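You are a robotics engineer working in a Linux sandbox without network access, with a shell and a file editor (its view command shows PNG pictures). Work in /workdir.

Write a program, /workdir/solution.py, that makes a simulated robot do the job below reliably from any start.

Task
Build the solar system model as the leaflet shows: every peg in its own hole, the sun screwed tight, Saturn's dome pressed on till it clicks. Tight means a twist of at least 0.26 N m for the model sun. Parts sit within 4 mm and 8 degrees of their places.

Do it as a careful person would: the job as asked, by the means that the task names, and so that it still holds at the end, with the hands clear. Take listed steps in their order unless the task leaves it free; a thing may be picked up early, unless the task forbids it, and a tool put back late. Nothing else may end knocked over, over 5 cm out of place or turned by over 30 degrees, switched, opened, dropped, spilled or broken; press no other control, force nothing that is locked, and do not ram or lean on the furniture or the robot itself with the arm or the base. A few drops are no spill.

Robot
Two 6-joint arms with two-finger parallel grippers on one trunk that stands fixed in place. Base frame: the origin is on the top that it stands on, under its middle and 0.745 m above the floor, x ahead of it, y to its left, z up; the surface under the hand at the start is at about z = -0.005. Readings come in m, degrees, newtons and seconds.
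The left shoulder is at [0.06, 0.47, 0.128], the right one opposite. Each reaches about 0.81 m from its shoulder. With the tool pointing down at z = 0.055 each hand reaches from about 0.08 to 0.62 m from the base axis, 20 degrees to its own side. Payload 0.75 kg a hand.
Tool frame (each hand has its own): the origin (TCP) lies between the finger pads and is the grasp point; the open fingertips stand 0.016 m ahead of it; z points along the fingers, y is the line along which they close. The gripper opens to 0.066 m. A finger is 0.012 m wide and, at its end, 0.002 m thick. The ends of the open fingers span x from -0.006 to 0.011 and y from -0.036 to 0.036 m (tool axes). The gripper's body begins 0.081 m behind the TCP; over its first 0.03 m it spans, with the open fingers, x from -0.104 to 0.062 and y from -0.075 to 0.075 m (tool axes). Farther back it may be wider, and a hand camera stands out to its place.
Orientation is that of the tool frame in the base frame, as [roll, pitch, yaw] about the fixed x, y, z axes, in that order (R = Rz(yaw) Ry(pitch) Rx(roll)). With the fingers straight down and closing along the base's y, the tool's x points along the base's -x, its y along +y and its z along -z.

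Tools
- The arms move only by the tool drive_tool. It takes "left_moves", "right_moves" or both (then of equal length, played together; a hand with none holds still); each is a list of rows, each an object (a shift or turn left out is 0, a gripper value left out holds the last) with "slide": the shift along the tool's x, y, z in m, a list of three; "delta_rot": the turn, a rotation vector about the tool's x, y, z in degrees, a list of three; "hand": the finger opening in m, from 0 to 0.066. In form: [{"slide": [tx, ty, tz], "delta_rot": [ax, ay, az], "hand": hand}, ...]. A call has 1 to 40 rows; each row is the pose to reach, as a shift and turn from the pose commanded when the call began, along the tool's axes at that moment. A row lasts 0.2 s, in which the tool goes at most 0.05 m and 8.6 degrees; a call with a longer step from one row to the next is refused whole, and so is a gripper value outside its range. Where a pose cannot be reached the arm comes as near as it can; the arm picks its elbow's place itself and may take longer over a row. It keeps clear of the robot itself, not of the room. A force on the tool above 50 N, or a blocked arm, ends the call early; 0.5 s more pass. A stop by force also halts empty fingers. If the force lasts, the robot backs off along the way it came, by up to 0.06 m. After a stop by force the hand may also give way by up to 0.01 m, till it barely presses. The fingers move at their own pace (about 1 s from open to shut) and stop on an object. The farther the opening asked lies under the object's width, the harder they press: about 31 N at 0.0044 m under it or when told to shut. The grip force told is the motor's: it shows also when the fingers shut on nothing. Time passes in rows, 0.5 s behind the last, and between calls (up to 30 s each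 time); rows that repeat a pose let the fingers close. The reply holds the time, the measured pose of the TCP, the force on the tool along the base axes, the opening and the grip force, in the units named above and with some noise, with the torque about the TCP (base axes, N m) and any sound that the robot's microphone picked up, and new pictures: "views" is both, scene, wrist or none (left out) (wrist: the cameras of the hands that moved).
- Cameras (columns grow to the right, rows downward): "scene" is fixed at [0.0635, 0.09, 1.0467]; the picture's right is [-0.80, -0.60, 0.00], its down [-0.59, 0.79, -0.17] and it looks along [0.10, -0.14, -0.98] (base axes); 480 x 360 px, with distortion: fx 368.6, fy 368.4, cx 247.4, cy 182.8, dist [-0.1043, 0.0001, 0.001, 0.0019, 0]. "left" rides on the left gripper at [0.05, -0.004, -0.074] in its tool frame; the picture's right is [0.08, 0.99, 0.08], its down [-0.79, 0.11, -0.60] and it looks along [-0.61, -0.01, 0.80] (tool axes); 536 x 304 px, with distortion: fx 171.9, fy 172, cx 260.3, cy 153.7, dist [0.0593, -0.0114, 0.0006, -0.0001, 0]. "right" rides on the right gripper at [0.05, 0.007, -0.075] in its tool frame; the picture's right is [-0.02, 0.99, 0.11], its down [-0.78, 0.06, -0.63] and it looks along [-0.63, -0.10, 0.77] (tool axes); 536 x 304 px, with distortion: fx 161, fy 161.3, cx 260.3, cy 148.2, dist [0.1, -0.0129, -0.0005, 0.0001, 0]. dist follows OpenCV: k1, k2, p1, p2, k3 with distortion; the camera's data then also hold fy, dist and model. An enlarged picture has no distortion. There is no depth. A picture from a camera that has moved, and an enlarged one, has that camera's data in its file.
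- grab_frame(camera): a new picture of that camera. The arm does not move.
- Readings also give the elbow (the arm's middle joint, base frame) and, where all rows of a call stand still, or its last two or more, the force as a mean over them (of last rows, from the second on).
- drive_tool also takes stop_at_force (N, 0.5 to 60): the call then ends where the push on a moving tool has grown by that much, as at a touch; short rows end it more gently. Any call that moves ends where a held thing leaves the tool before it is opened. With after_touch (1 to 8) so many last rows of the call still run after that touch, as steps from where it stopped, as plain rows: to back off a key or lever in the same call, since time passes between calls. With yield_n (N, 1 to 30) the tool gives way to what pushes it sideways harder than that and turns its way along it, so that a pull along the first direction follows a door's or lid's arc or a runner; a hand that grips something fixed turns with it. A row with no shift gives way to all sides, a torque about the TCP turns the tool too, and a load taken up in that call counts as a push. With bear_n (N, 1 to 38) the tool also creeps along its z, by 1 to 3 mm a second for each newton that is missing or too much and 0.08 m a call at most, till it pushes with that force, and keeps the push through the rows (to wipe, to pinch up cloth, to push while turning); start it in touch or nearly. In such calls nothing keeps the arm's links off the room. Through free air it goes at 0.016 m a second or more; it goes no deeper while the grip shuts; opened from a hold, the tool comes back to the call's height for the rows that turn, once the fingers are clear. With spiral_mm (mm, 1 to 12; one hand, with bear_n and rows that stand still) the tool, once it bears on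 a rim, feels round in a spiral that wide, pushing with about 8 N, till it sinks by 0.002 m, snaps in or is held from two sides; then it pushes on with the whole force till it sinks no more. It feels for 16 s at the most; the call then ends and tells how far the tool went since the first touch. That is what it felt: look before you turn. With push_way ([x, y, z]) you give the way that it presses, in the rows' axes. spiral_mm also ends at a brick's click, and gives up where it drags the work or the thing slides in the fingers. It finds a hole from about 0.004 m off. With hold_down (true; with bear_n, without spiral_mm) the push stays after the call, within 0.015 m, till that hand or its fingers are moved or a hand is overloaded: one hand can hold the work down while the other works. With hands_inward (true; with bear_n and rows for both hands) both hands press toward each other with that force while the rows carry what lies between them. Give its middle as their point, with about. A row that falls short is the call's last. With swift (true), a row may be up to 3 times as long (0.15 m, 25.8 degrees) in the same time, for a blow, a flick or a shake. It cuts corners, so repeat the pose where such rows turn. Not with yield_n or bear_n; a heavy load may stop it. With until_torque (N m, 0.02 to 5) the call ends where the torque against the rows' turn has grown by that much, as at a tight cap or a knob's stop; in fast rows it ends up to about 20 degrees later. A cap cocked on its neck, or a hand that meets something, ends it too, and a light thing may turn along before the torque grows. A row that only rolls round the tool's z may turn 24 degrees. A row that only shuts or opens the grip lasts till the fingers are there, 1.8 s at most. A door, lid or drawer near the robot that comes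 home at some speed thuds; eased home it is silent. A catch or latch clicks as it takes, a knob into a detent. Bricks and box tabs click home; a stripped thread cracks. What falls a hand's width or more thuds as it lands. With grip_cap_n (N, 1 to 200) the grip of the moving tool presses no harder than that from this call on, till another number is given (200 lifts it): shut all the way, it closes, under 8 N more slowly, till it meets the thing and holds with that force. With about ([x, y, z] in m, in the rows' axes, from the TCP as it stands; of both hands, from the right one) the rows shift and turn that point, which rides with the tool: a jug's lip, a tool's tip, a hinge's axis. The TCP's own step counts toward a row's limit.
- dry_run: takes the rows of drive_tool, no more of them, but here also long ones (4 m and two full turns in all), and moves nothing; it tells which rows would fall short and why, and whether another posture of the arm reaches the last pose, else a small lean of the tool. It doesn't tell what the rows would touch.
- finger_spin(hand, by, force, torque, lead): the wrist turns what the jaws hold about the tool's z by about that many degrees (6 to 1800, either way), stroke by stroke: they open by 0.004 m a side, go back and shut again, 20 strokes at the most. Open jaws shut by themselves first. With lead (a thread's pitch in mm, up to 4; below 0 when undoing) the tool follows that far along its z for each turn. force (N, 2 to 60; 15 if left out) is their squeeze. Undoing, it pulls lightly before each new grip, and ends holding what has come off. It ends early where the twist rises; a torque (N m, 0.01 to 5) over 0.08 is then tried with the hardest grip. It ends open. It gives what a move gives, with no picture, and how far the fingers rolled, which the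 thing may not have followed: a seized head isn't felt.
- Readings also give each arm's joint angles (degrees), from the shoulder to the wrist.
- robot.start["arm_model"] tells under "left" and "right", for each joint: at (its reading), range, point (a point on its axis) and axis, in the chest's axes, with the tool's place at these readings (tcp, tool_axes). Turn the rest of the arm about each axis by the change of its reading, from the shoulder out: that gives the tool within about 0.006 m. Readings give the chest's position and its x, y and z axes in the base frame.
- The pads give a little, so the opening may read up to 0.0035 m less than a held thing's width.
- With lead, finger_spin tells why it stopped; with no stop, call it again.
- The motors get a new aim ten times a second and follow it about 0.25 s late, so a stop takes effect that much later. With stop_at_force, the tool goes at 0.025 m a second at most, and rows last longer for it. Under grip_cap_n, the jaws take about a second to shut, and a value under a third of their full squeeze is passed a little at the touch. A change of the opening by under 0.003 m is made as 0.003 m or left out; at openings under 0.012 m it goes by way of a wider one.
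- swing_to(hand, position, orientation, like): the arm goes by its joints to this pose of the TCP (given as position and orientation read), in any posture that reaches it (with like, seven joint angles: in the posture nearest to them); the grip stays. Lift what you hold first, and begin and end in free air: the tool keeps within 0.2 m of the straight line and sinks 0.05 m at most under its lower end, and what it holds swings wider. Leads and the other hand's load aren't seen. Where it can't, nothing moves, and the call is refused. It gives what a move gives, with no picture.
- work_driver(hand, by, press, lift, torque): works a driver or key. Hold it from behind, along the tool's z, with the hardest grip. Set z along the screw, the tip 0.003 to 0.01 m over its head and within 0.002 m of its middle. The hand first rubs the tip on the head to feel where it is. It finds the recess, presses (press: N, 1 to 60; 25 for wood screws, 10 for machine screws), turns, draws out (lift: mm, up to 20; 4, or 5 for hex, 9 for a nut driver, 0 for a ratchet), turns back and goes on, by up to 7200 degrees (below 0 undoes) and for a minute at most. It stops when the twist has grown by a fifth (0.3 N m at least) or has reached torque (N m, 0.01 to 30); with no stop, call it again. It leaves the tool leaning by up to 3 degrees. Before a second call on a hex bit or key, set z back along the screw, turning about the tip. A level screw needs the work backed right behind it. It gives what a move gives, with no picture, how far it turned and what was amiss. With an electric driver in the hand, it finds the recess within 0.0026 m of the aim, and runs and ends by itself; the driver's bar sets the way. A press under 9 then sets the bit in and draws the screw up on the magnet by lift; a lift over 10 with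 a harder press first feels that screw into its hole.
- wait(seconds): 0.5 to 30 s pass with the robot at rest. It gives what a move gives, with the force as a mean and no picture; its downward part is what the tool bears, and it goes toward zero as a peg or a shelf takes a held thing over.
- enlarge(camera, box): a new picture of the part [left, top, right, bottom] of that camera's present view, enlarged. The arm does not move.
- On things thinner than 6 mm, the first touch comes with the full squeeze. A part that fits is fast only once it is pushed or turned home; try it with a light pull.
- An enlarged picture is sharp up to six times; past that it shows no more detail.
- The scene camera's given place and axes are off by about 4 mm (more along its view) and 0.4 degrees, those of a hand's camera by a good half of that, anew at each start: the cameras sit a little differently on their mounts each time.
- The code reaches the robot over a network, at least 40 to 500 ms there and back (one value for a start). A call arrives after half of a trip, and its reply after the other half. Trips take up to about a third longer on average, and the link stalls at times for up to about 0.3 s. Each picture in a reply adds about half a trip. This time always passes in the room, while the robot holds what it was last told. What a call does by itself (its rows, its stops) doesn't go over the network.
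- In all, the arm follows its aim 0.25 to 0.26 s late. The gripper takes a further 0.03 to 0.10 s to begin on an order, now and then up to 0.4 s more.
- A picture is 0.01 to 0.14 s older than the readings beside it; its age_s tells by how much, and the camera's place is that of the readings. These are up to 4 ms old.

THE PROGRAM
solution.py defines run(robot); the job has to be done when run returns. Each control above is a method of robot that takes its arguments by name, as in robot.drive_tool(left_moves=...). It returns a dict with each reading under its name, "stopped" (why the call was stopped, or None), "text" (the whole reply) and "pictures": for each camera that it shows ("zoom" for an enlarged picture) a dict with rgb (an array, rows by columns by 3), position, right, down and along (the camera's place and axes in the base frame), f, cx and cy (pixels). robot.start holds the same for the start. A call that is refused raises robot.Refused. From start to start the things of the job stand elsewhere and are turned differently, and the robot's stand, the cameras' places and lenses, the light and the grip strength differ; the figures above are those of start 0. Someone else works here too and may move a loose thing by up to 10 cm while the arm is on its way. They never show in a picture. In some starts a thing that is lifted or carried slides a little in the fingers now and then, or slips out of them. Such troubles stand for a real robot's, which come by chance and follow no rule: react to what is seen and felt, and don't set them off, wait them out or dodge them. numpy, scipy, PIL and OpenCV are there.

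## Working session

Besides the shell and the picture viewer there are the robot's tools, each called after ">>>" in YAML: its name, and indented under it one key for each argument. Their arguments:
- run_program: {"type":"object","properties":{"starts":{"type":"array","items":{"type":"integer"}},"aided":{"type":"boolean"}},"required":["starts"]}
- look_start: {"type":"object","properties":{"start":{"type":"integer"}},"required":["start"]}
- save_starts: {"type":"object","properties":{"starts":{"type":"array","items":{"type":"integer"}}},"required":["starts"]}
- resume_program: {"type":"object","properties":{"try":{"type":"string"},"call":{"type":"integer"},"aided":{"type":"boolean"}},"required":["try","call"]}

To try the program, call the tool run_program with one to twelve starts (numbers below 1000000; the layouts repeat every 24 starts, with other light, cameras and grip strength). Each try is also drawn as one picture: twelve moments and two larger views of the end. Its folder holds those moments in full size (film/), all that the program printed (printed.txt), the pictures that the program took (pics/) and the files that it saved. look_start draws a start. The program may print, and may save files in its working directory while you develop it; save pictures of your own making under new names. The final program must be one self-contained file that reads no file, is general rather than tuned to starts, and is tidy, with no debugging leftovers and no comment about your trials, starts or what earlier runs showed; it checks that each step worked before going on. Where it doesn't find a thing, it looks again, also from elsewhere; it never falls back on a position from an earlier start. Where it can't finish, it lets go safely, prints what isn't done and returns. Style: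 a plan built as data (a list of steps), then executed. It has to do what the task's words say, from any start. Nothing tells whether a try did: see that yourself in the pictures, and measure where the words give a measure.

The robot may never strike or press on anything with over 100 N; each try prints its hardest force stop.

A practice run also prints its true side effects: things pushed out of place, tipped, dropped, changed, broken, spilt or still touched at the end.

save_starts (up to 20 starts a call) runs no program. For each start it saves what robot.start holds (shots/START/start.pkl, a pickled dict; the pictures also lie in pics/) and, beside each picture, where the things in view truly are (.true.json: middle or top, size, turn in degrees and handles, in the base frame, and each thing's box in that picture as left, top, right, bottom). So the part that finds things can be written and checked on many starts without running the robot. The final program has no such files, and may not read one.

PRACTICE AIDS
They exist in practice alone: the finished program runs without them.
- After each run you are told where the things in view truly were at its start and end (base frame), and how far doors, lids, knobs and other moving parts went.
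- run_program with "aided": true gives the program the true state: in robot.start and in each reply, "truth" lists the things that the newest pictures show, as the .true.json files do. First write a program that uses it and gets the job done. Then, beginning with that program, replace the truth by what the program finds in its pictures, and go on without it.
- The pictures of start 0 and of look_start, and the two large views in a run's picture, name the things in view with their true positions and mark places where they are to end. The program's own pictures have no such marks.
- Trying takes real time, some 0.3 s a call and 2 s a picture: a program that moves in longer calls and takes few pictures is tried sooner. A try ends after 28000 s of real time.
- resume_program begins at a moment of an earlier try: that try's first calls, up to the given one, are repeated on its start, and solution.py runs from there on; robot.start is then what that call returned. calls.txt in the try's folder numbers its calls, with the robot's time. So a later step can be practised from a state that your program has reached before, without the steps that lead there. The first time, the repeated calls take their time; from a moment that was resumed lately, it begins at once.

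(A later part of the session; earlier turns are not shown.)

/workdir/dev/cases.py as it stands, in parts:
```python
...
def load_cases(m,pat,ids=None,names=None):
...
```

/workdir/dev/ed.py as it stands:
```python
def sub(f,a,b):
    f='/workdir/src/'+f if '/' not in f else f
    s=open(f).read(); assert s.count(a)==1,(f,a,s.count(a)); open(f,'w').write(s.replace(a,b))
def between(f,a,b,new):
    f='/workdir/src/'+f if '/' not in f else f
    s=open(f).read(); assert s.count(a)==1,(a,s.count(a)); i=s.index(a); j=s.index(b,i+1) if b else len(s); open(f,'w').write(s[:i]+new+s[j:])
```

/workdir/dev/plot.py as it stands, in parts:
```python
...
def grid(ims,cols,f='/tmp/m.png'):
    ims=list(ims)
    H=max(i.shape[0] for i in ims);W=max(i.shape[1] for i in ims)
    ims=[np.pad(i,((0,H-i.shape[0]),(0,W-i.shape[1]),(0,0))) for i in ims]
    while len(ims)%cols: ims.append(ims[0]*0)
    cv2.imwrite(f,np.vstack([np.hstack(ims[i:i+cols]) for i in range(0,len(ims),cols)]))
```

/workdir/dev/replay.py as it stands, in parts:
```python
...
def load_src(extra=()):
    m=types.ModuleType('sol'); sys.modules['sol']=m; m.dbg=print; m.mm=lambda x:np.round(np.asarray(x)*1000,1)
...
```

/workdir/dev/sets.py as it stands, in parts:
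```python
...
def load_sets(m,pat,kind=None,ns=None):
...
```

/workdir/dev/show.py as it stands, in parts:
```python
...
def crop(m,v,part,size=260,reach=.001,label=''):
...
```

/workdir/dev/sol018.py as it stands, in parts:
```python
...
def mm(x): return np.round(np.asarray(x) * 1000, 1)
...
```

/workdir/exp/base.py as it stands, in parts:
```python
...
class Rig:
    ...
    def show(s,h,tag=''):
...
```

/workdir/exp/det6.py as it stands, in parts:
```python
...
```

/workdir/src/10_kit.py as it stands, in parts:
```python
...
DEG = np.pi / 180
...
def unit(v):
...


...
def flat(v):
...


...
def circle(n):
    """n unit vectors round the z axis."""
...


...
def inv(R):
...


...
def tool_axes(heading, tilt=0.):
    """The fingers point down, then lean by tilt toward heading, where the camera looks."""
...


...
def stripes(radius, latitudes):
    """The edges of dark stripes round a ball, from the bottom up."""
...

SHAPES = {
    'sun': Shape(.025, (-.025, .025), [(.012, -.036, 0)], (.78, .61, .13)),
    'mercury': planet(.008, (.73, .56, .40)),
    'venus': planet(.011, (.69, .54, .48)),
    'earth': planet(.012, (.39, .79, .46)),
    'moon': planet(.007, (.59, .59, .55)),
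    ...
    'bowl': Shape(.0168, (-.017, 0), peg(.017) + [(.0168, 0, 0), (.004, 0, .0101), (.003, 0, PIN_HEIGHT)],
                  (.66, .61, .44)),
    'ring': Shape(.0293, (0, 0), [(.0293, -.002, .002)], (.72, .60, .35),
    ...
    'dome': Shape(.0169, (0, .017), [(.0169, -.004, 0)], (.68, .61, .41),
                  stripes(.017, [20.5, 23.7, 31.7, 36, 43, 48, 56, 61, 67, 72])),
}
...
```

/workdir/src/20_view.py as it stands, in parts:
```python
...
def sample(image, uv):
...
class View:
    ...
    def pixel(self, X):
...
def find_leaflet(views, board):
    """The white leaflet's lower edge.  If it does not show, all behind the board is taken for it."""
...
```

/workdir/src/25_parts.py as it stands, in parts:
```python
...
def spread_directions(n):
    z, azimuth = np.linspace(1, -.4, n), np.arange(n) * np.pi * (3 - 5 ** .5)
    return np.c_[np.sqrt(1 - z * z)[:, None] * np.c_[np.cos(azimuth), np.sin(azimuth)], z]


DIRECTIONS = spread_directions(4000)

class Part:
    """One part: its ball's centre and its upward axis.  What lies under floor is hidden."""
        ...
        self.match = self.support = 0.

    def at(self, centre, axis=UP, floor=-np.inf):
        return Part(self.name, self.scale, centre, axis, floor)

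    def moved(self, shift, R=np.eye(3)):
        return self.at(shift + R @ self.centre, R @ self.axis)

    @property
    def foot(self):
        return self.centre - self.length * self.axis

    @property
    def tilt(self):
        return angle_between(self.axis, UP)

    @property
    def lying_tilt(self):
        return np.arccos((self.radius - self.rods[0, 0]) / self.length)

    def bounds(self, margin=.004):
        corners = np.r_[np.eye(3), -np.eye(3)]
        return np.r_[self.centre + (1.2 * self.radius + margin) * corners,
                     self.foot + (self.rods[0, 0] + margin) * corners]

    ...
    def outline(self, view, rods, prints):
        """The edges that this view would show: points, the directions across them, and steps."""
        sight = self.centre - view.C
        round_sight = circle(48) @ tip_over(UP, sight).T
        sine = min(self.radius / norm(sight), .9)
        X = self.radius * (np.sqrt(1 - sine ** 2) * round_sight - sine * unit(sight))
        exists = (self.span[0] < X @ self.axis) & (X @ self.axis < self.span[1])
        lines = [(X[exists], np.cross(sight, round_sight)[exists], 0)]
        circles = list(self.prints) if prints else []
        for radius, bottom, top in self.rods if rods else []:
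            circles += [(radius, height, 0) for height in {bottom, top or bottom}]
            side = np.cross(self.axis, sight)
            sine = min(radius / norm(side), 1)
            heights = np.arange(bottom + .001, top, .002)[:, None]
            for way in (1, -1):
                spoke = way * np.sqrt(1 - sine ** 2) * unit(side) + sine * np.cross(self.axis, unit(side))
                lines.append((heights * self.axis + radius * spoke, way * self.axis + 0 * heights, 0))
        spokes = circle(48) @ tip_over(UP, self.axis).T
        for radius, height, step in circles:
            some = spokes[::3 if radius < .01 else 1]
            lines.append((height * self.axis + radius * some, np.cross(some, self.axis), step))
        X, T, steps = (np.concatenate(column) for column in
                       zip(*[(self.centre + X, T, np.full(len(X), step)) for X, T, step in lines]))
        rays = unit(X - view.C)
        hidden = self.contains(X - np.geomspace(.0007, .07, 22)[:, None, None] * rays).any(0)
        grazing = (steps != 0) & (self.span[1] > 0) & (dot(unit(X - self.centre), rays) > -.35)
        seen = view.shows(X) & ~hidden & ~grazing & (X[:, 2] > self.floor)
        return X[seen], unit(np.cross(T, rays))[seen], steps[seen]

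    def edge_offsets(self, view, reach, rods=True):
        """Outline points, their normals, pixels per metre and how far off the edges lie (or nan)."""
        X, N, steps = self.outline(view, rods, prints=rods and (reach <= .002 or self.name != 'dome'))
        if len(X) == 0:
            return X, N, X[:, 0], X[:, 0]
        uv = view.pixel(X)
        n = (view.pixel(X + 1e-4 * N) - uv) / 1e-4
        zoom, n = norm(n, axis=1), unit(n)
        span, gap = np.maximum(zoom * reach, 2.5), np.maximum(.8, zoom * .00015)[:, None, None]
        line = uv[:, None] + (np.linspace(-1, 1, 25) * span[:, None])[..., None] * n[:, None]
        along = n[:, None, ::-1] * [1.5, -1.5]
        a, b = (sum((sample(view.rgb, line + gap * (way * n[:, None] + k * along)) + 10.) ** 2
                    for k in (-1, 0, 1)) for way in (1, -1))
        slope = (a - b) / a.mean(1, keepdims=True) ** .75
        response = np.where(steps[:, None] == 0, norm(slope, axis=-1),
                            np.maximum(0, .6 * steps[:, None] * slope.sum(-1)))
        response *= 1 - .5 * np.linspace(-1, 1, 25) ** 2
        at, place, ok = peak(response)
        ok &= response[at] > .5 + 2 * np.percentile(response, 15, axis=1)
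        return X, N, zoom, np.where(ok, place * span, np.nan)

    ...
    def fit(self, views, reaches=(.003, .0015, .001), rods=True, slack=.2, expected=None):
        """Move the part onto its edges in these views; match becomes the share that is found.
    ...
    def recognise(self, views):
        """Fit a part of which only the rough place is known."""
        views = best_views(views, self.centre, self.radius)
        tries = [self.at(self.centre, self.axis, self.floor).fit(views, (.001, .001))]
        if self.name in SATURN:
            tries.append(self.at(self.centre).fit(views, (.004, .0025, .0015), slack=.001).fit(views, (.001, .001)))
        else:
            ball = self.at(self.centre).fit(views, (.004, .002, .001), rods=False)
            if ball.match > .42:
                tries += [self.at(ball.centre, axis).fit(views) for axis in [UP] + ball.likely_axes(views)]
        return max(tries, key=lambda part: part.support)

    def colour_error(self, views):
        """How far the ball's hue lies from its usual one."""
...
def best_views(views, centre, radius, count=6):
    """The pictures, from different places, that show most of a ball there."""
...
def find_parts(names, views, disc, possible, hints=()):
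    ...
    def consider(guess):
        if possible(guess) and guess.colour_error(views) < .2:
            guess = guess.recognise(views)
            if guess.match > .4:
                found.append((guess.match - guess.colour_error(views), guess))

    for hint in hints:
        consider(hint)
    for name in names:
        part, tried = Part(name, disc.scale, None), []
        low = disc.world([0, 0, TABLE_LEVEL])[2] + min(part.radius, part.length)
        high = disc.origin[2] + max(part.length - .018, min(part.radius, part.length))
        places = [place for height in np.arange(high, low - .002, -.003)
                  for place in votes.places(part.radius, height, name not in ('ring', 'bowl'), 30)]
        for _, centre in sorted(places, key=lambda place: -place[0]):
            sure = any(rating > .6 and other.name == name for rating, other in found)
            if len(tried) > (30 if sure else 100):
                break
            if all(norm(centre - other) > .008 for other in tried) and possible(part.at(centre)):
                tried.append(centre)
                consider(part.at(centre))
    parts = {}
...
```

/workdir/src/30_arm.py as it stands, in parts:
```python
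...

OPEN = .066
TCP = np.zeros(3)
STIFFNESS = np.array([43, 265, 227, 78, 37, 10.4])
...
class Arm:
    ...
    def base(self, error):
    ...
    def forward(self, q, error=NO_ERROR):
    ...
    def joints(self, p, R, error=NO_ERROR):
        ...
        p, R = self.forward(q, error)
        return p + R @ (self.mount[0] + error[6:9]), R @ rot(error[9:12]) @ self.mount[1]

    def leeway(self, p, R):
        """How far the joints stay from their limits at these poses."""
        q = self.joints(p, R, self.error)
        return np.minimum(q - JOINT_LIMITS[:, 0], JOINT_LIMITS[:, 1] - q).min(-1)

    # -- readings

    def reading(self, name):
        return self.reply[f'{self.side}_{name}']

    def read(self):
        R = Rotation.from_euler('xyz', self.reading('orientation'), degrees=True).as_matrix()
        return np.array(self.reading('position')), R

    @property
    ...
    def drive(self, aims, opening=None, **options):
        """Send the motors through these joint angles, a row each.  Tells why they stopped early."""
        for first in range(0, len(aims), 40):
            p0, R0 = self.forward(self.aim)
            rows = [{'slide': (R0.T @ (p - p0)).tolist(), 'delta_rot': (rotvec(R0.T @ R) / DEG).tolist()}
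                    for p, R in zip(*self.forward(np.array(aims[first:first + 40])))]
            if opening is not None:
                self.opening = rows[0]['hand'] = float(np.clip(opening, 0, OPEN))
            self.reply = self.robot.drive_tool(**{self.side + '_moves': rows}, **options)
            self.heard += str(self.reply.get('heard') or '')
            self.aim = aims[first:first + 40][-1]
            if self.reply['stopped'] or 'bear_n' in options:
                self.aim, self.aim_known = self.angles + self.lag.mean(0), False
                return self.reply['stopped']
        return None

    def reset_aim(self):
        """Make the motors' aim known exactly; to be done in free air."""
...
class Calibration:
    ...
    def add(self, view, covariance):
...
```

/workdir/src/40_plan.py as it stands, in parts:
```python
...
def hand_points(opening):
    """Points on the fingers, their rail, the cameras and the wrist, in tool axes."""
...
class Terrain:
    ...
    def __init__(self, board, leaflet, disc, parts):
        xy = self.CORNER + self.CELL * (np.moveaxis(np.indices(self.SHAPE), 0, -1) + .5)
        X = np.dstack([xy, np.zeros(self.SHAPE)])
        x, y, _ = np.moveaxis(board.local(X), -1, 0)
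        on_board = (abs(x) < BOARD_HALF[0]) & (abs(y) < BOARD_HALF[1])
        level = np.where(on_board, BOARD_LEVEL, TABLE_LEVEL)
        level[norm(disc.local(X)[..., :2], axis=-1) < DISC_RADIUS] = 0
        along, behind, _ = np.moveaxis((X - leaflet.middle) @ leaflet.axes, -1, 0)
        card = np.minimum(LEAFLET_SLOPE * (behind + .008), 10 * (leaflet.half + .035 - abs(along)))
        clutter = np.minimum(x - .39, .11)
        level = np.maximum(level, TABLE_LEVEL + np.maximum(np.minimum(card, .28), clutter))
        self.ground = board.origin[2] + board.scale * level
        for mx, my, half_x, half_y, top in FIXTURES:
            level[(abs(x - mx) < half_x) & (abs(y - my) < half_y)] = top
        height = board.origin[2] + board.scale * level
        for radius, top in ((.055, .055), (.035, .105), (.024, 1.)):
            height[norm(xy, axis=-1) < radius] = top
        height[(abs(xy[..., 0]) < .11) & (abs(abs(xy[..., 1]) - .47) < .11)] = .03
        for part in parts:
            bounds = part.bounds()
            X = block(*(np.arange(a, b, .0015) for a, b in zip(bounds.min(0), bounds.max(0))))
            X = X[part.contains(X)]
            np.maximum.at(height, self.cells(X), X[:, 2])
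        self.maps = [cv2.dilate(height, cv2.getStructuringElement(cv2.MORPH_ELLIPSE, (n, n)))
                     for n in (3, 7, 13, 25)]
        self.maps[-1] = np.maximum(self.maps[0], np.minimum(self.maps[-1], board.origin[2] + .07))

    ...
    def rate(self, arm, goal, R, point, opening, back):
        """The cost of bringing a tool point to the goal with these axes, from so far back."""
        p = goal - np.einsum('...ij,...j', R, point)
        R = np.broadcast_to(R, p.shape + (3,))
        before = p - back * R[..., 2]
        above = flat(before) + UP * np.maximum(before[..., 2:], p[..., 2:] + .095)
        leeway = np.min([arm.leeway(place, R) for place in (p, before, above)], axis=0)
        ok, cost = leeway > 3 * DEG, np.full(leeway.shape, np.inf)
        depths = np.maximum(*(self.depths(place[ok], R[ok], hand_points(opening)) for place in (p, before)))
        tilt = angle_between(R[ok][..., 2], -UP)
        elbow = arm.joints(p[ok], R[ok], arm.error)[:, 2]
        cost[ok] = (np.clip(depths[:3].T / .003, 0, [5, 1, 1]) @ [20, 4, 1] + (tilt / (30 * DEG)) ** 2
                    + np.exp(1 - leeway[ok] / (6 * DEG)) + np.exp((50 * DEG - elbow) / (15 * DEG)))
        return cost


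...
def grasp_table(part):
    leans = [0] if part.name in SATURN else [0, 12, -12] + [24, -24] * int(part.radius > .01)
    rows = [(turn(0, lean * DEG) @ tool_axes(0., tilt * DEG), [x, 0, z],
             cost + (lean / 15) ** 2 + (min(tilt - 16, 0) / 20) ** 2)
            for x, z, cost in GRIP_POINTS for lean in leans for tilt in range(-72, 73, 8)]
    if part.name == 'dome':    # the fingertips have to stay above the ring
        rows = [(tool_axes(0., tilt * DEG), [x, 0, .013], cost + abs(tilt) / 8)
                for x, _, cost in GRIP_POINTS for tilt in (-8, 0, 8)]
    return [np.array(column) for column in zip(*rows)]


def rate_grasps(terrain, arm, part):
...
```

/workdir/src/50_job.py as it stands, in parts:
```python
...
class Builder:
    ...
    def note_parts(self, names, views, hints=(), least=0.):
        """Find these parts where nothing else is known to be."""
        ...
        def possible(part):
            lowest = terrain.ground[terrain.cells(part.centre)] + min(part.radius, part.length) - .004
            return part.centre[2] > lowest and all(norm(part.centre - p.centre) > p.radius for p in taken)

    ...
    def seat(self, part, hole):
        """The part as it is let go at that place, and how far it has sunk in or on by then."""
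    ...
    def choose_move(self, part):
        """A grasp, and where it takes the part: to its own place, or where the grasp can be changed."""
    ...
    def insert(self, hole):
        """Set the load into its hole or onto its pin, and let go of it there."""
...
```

View /tmp/m.png

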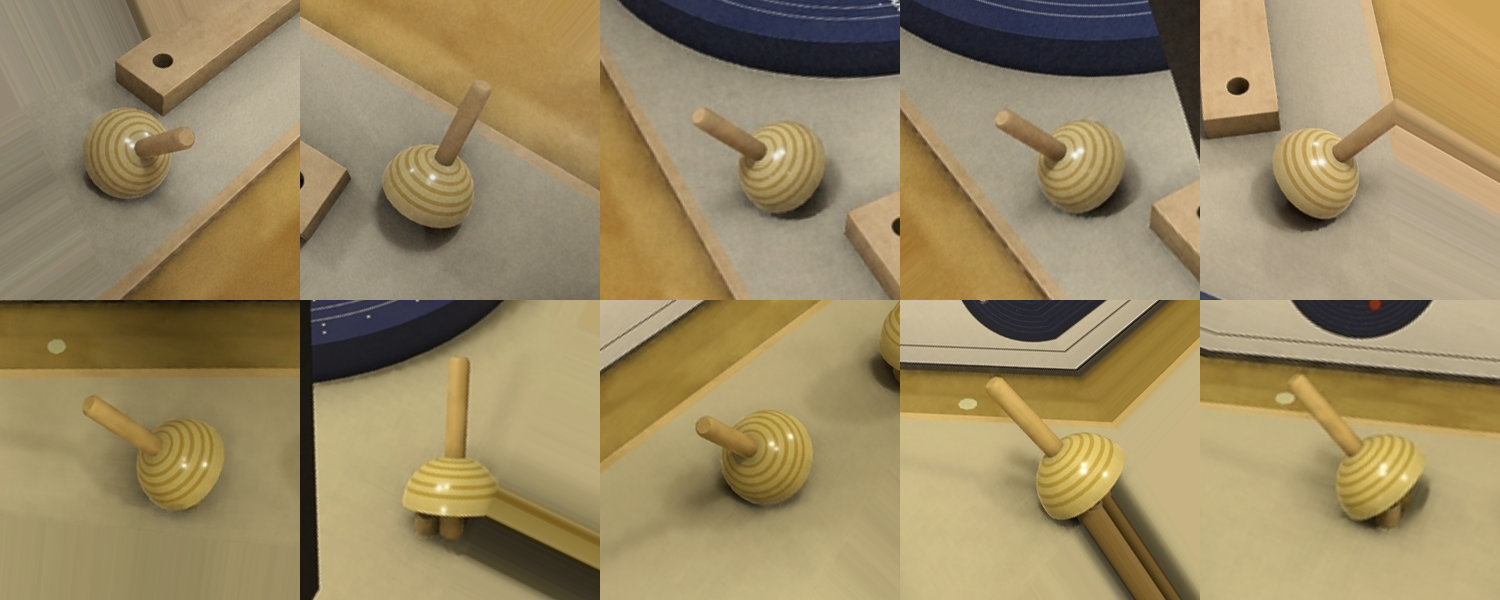

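```bash
cd /workdir && export OMP_NUM_THREADS=1; cat > /tmp/e.py <<'E'
from ed import *
# bowl in any pose
sub('25_parts.py',"np.linspace(1, -.4, n)","np.linspace(1, -.85, n)")
sub('25_parts.py',"spread_directions(4000)","spread_directions(5000)")
sub('25_parts.py',"exists = (self.span[0] < X @ self.axis) & (X @ self.axis < self.span[1])","exists = (self.span[0] < X @ self.axis) & (X @ self.axis < self.span[1]) | (not rods)")
sub('25_parts.py',"""        else:
            ball = self.at(self.centre).fit(views, (.004, .002, .001), rods=False)
            if ball.match > .42:""","""        if self.length > self.radius:
            ball = self.at(self.centre).fit(views, (.004, .002, .001), rods=False)
            if ball.match > .35:""")
sub('25_parts.py',"""        places = [place for height in np.arange(high, low - .002, -.003)
                  for place in votes.places(part.radius, height, name not in ('ring', 'bowl'), 30)]""","""        kinds = {'ring': [False], 'bowl': [False, True]}.get(name, [True])
        places = [place for height in np.arange(high, low - .002, -.003) for is_ball in kinds
                  for place in votes.places(part.radius, height, is_ball, 30)]""")
sub('25_parts.py',"[2] + min(part.radius, part.length)\n","[2] + part.least_height\n")
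sub('25_parts.py',"max(part.length - .018, min(part.radius, part.length))","max(part.length - .018, part.least_height)")
sub('25_parts.py',"""    def bounds(self""",'''    @property
    def least_height(self):
        """How near its centre can come to the ground."""
        return min(self.radius, self.length, self.top)

    def bounds(self''')
sub('50_job.py',"+ min(part.radius, part.length) - .004","+ part.least_height - .004")
sub('10_kit.py',"SHAPES = {","BANDS = np.array([20.5, 23.7, 31.7, 36, 43, 48, 56, 61, 67, 72])\nSHAPES = {")
sub('10_kit.py',"stripes(.017, [20.5, 23.7, 31.7, 36, 43, 48, 56, 61, 67, 72])","stripes(.017, BANDS)")
sub('25_parts.py',"guess.colour_error(views) < .2:","guess.colour_error(views) < .28:")
# dome tilts, flat ring
between('40_plan.py',"    if part.name == 'dome':","    return [np.array(column)","""    if part.name == 'dome':    # the fingertips have to stay above the ring
        rows = [(tool_axes(0., np.arctan(slope)), [.003 + x, 0, .0125 + .008 * abs(slope) - x * slope],
                 500 * abs(x) + 12 * abs(slope)) for x in (-.003, 0, .003) for slope in np.linspace(-.56, .56, 9)]
    if part.name == 'ring':    # to lift it off a flat surface
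        rows.append((tool_axes(0.), [.003, 0, .015], 4))
""")
# the arms' bases
sub('40_plan.py',"""< .11)] = .03
""","""< .11)] = .025
        height[norm(abs(xy - [.06, 0]) - [0, .47], axis=-1) < .095] = .085
""")
sub('40_plan.py',"""        depths = np.maximum(*(self.depths(place[ok], R[ok], hand_points(opening)) for place in (p, before)))
""","""        points = hand_points(opening)
        depths = np.maximum(*(self.depths(place[ok], R[ok], points) for place in (p, before)))
        gap = np.minimum(*(arm.base_gap(place[ok], R[ok], points) for place in (p, before)))
""")
sub('40_plan.py',"""np.exp((50 * DEG - elbow) / (15 * DEG)))""","""np.exp((50 * DEG - elbow) / (15 * DEG))
                    + np.exp((.033 - gap) / .006))""")
sub('30_arm.py',"""    # -- readings
""",'''    def base_gap(self, p, R, points):
        """How far the motors' aims for these poses keep tool points off the arm's own base."""
        p, R = self.forward(self.joints(p, R, self.error) + self.lag[1])
        x, y, z = np.moveaxis(p[:, None] + points @ inv(R) - flat(self.shoulder), -1, 0)
        return np.hypot((np.hypot(x, y) - BASE_RADIUS).clip(0), (z - BASE_HEIGHT).clip(0)).min(1)

    # -- readings
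''')
sub('30_arm.py',"OPEN = .066\n","OPEN, BASE_RADIUS, BASE_HEIGHT = .066, .09, .07\n")
between('30_arm.py',"            if self.reply['stopped'] or 'bear_n' in options:","        return None\n\n    def reset_aim","""            stopped = self.reply['stopped'] or 'out of reach' in self.reply['text']
            if stopped or 'bear_n' in options:
                self.aim, self.aim_known = self.angles + self.lag.mean(0), False
                return stopped
""")
sub('30_arm.py',"Tells why they stopped early.","Tells if they fell short.")
E
PYTHONPATH=dev python3 /tmp/e.py; python3 exp/det6.py 019_start78 892 bowl 212 -110 14;  python3 exp/det6.py 019_start78 725 bowl 212 -110 14;  (python3 exp/det5.py 019_start78:725:892 019_start84:454 > /tmp/a.txt 2>&1 &  python3 exp/det5.py 019_start79:818:985 > /tmp/b.txt 2>&1; wait); cat /tmp/a.txt /tmp/b.txt | cut -c1-220; grep -B3 -A3 "^.589" runs/019_start79/dbg.txt | cut -c1-170
```

```text
0.3228346456692913 [ 213.  -110.5   13.7] 1.1060670069060088 0.05624212422426805
8 True 0.5 [ 4.1  1.2 -0.8] 0.06 0.3
10 True 0.42 [1.4 6.5 5.2] 0.06 0.3
10 False 0.41 [4.1 6.5 2.2] 0.06 0.74
13 False 0.3 [-1.2  6.5  8.2] 0.05 0.33
0.012247551760781128 0.05191022137473317 214
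0.30275229357798167 [ 210.4 -109.2   12.8] 0.16587538374281457 0.02617590089593591
12 True 0.32 [6.7 5.1 0.1] 0.04 0.73
13 False 0.19 [9.3 5.1 3.1] 0.04 0.74
14 False 0.12 [9.3 2.5 6.1] 0.04 0.73
0.012247551760781128 0.05191022137473317 191
019s78:725 note 28 4s bow0.75t142FAR91
019s78:892 note 140 12s bow0.75t142FAR90 rin0.98 dom0.95
019s84:454 note 28 3s mar0.88
019s79:818 note 28 7s bow0.76t142FAR89
019s79:985 note 140 13s bow0.75t141FAR89 rin0.93 dom0.93
[421 z199 505s w701]   see mercury [-0.4  0.3 -0.2] foot [-0.4  0.1 -0.2] tilt 0.2 match 0.75
[421 z199 505s w701] STEP fit mars
[421 z199 505s w701]   travel [ 280. -450.  220.] level [114.8 220. ] cost 0.115 leeway 30
[589 z339 638s w861] disc [ 0.3119 -0.0742  0.019 ] -92.49330013663594 0.9891915250301402 [9, 9]
[589 z339 638s w870] leaflet 0.82 (array([ 494.7, -134.4,   -6.5]), 0)
[589 z339 638s w895] found uranus[268, 136, 48] t0 m0.87 ring[303, -337, 13] t0 m0.91 dome[387, -339, 17] t0 m0.93 earth[251, -210, 46] t0 m0.88 moon[253, 235, 43] t0 m0.
[589 z339 638s w896] MOVE mars to mars left cost 2.0 direct 2.0 tilt 24 axis in tool [-0.4067 -0.     -0.9135] [2. 0. 8.]
[589 z339 638s w896]   travel [472.1 197.6  73.6] level [223.1  97.3] cost 0.097 leeway 27
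[592 z340 670s w919]   see mars [ 0.3  0.1 -0.2] foot [ 0.5 -0.1 -0.2] tilt 0.1 match 0.83
[594 z340 673s w922]     down 15.0 [ 1.  -0.2  1.2] [0.7, 0.0, 1.4] [1 0 1 0 0 1]
[595 z340 674s w923]     down 10.0 [-0.3 -0.7 -0.7] [0.7, -0.7, 2.5] [1 0 1 0 0 1]
```

```bash
cd /workdir && export OMP_NUM_THREADS=1; cat > /tmp/e.py <<'E'
from ed import *
sub('10_kit.py',"(.66, .61, .44)),","(.66, .61, .44), stripes(.017, -BANDS[::-1])),")
sub('25_parts.py',"(reach <= .002 or self.name != 'dome')","(reach <= .002 or self.name not in ('bowl', 'dome'))")
E
cat > exp/bowl.py <<'E'
import sys,time; sys.path.insert(0,'/workdir/dev')
from sets import *; import show,plot
m=load_src(); m.dbg=lambda *a:None; ims=[]; rng=np.random.default_rng(0)
for pat,n in (('019_start78',725),('019_start78',892),('019_start79',818),('019_start79',985)):
  for s,b,vs in load_sets(m,pat,None,[n]):
    b.leaflet=m.find_leaflet([],b.board); b.note_parts(['bowl'],vs); q=b.parts['bowl']; bv=m.best_views(vs,q.centre,q.radius)
    ims+=[show.crop(m,v,q,380) for v in bv[:2]]
    print(m.mm(q.centre),round(q.match,2),round(q.tilt/m.DEG),np.array([q.at(q.centre+rng.normal(0,.002,3)).recognise(vs).match for _ in range(12)]).round(2))
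plot.grid(ims,4)
E
python3 exp/bowl.py; PYTHONPATH=dev python3 /tmp/e.py; python3 exp/bowl.py
```

```text
[ 218.6 -105.    11.9] 0.75 142 [0.73 0.73 0.29 0.75 0.73 0.74 0.74 0.73 0.74 0.75 0.76 0.72]
[ 219.  -104.9   11.9] 0.75 142 [0.74 0.32 0.29 0.74 0.28 0.28 0.74 0.74 0.75 0.74 0.29 0.31]
[ 397.9 -257.9   10.3] 0.76 142 [0.76 0.76 0.75 0.75 0.76 0.75 0.75 0.76 0.77 0.75 0.76 0.76]
[ 398.2 -258.1    9.8] 0.75 141 [0.75 0.74 0.74 0.74 0.76 0.75 0.75 0.75 0.75 0.73 0.74 0.75]
[ 218.8 -105.    11.7] 0.68 143 [0.66 0.66 0.25 0.68 0.68 0.68 0.66 0.29 0.67 0.68 0.67 0.66]
[ 219.1 -104.9   11.9] 0.7 142 [0.7  0.26 0.25 0.7  0.27 0.7  0.7  0.7  0.7  0.7  0.27 0.26]
[ 397.7 -258.    10.7] 0.67 142 [0.67 0.66 0.66 0.66 0.66 0.67 0.66 0.66 0.66 0.66 0.66 0.66]
[ 398.2 -258.1    9.7] 0.69 141 [0.69 0.69 0.68 0.69 0.69 0.69 0.69 0.69 0.69 0.69 0.69 0.69]
```

View /tmp/m.png

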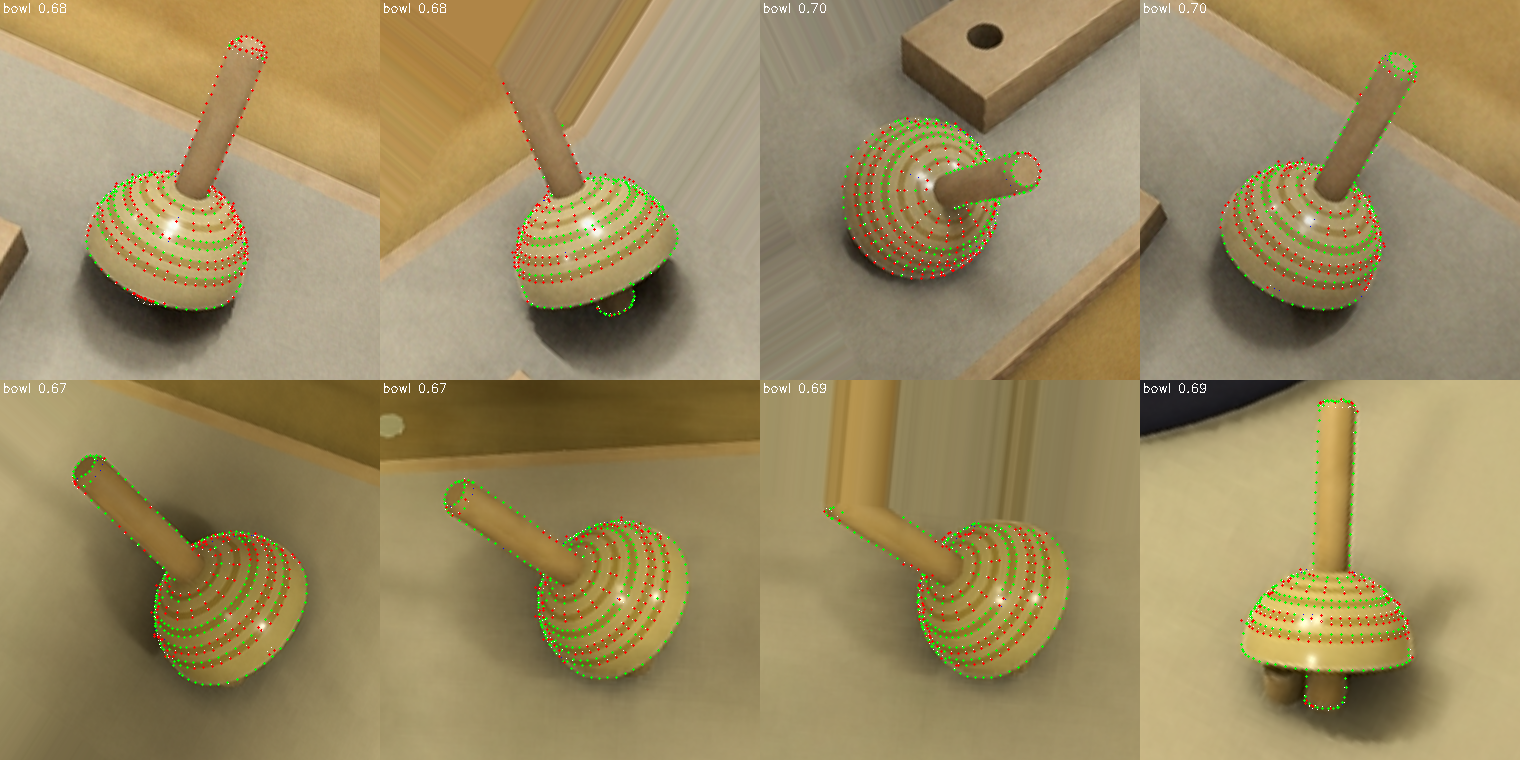

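```bash
cd /workdir && export OMP_NUM_THREADS=1; cat > /tmp/e.py <<'E'
from ed import *
sub('10_kit.py',"(.66, .61, .44), stripes(.017, -BANDS[::-1])),","(.66, .61, .44)),")
sub('25_parts.py',"(reach <= .002 or self.name not in ('bowl', 'dome'))","(reach <= .002 or self.name != 'dome')")
sub('10_kit.py',"BANDS = np.array([20.5, 23.7, 31.7, 36, 43, 48, 56, 61, 67, 72])\n","")
sub('10_kit.py',"stripes(.017, BANDS)","stripes(.017, [20.5, 23.7, 31.7, 36, 43, 48, 56, 61, 67, 72])")
sub('25_parts.py',"if ball.match > .35:","if ball.match > (.25 if self.name == 'bowl' else .42):")
E
PYTHONPATH=dev python3 /tmp/e.py; cat > exp/pl2.py <<'E'
import sys,time; sys.path.insert(0,'/workdir/dev')
from sets import *
m=load_src(); m.dbg=lambda *a:print(*a) if a[0]=='MOVE' else None
for a in sys.argv[1:]:
  pat,n,name,*c=a.split(',')
  for s,b,vs in load_sets(m,pat,None,[int(n)]):
    b.leaflet=m.find_leaflet(vs,b.board)
    if c: b.parts[name]=m.Part(name,b.disc.scale,np.array(list(map(float,c)))/1000)
    else: b.note_parts([name],vs)
    if name in m.CARRIER:
        for k in ('bowl','ring')[:1+(name=='dome')]: b.parts[k]=b.seat(m.Part(k,b.disc.scale,None),k)[0]
    for k in range(3):
        t0=time.time()
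        try: g,stop,hole=b.choose_move(b.parts[name])
        except m.Trouble as e: print(e); break
        print('   ',m.mm(stop.centre),stop.axis,round(time.time()-t0)); b.parts[name]=stop
        if hole==name: break
E
(python3 exp/bowl.py > /tmp/a.txt 2>&1 & python3 exp/pl2.py 019_start78,892,bowl 019_start79,985,bowl 019_start84,621,dome 019_start86,189,moon 019_start86,499,moon 019_start79,189,mercury,119,-354,38 > /tmp/b.txt 2>&1; wait); cat /tmp/a.txt /tmp/b.txt | sed 's/  */ /g'
```

```text
[ 218.6 -105. 11.9] 0.75 142 [0.73 0.73 0.73 0.75 0.73 0.74 0.74 0.73 0.74 0.75 0.76 0.72]
[ 219. -104.9 11.9] 0.75 142 [0.74 0.74 0.74 0.74 0.44 0.73 0.74 0.74 0.75 0.74 0.39 0.77]
[ 397.9 -257.9 10.3] 0.76 142 [0.76 0.76 0.75 0.75 0.76 0.75 0.75 0.76 0.77 0.75 0.76 0.76]
[ 398.2 -258.1 9.8] 0.75 141 [0.75 0.74 0.74 0.74 0.76 0.75 0.75 0.75 0.75 0.73 0.74 0.75]
MOVE bowl to bowl right cost 117.0 direct 117.0 tilt 71 axis in tool [-0.9511 -0. -0.309 ] [2. 0. 8.]
the hands cannot get at the bowl
MOVE bowl to bowl right cost 116.6 direct 116.6 tilt 71 axis in tool [-0.9511 0. -0.309 ] [2. 0. 8.]
the hands cannot get at the bowl
MOVE dome to dome right cost 5.1 direct 5.1 tilt 16 axis in tool [-0.2696 -0. -0.963 ] [ 3. 0. 14.7]
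 [400.3 1.9 65.3] [0. 0. 1.] 0
MOVE moon to moon left cost 1.3 direct 1.3 tilt 0 axis in tool [ 0. 0. -1.] [2. 0. 8.]
 [290. 116.7 53.2] [0. 0. 1.] 0
MOVE moon to moon left cost 101.6 direct 101.6 tilt 57 axis in tool [-0.8792 0.2079 -0.4288] [-1. 0. 12.]
the hands cannot get at the moon
MOVE mercury to mercury right cost 5.2 direct 5.2 tilt 27 axis in tool [-0.3978 -0.2079 -0.8936] [2. 0. 8.]
 [274.3 -52.8 49.7] [0. 0. 1.] 0
```

```bash
cd /workdir && export OMP_NUM_THREADS=1; cat > exp/col2.py <<'E'
import sys; sys.path.insert(0,'/workdir/dev')
from cases import *
m=load_src(); H={}
for pat in ('017','018','019'):
  seen=set()
  for c,p,vs in load_cases(m,pat):
    k=(c['id'].split(':')[0],c['name'])
    if c['who']!='see' or k in seen: continue
    seen.add(k); v=vs[0]; spots=p.centre+p.radius*np.r_[.35*m.circle(8),.7*m.circle(12)]
    H.setdefault(p.name,[]).append(np.median(m.unit(m.sample(v.rgb,v.pixel(spots[None]))[0]+1.),0))
for n,h in H.items():
    h=np.array(h); e=np.linalg.norm(h-m.SHAPES[n].colour,axis=1); print(n,m.SHAPES[n].colour,np.median(h,0).round(2),np.sort(e)[[len(e)//2,-3,-2,-1]].round(2))
E
python3 exp/col2.py
```

```text
sun (0.78, 0.61, 0.13) [0.8  0.59 0.14] [0.08 0.12 0.13 0.4 ]
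venus (0.69, 0.54, 0.48) [0.73 0.52 0.44] [0.08 0.1  0.19 0.23]
mercury (0.73, 0.56, 0.4) [0.75 0.54 0.39] [0.04 0.12 0.13 0.15]
mars (0.91, 0.32, 0.25) [0.92 0.29 0.23] [0.09 0.15 0.15 0.2 ]
moon (0.59, 0.59, 0.55) [0.63 0.58 0.51] [0.06 0.1  0.11 0.16]
earth (0.39, 0.79, 0.46) [0.43 0.79 0.39] [0.08 0.13 0.13 0.14]
neptune (0.31, 0.47, 0.83) [0.34 0.47 0.81] [0.05 0.09 0.09 0.11]
uranus (0.36, 0.68, 0.63) [0.39 0.69 0.61] [0.04 0.08 0.08 0.09]
jupiter (0.78, 0.54, 0.31) [0.8  0.52 0.29] [0.07 0.14 0.16 0.2 ]
bowl (0.66, 0.61, 0.44) [0.68 0.6  0.43] [0.05 0.09 0.11 0.24]
ring (0.72, 0.6, 0.35) [0.72 0.59 0.39] [0.08 0.1  0.11 0.14]
dome (0.68, 0.61, 0.41) [0.7  0.58 0.38] [0.05 0.07 0.09 0.16]
```

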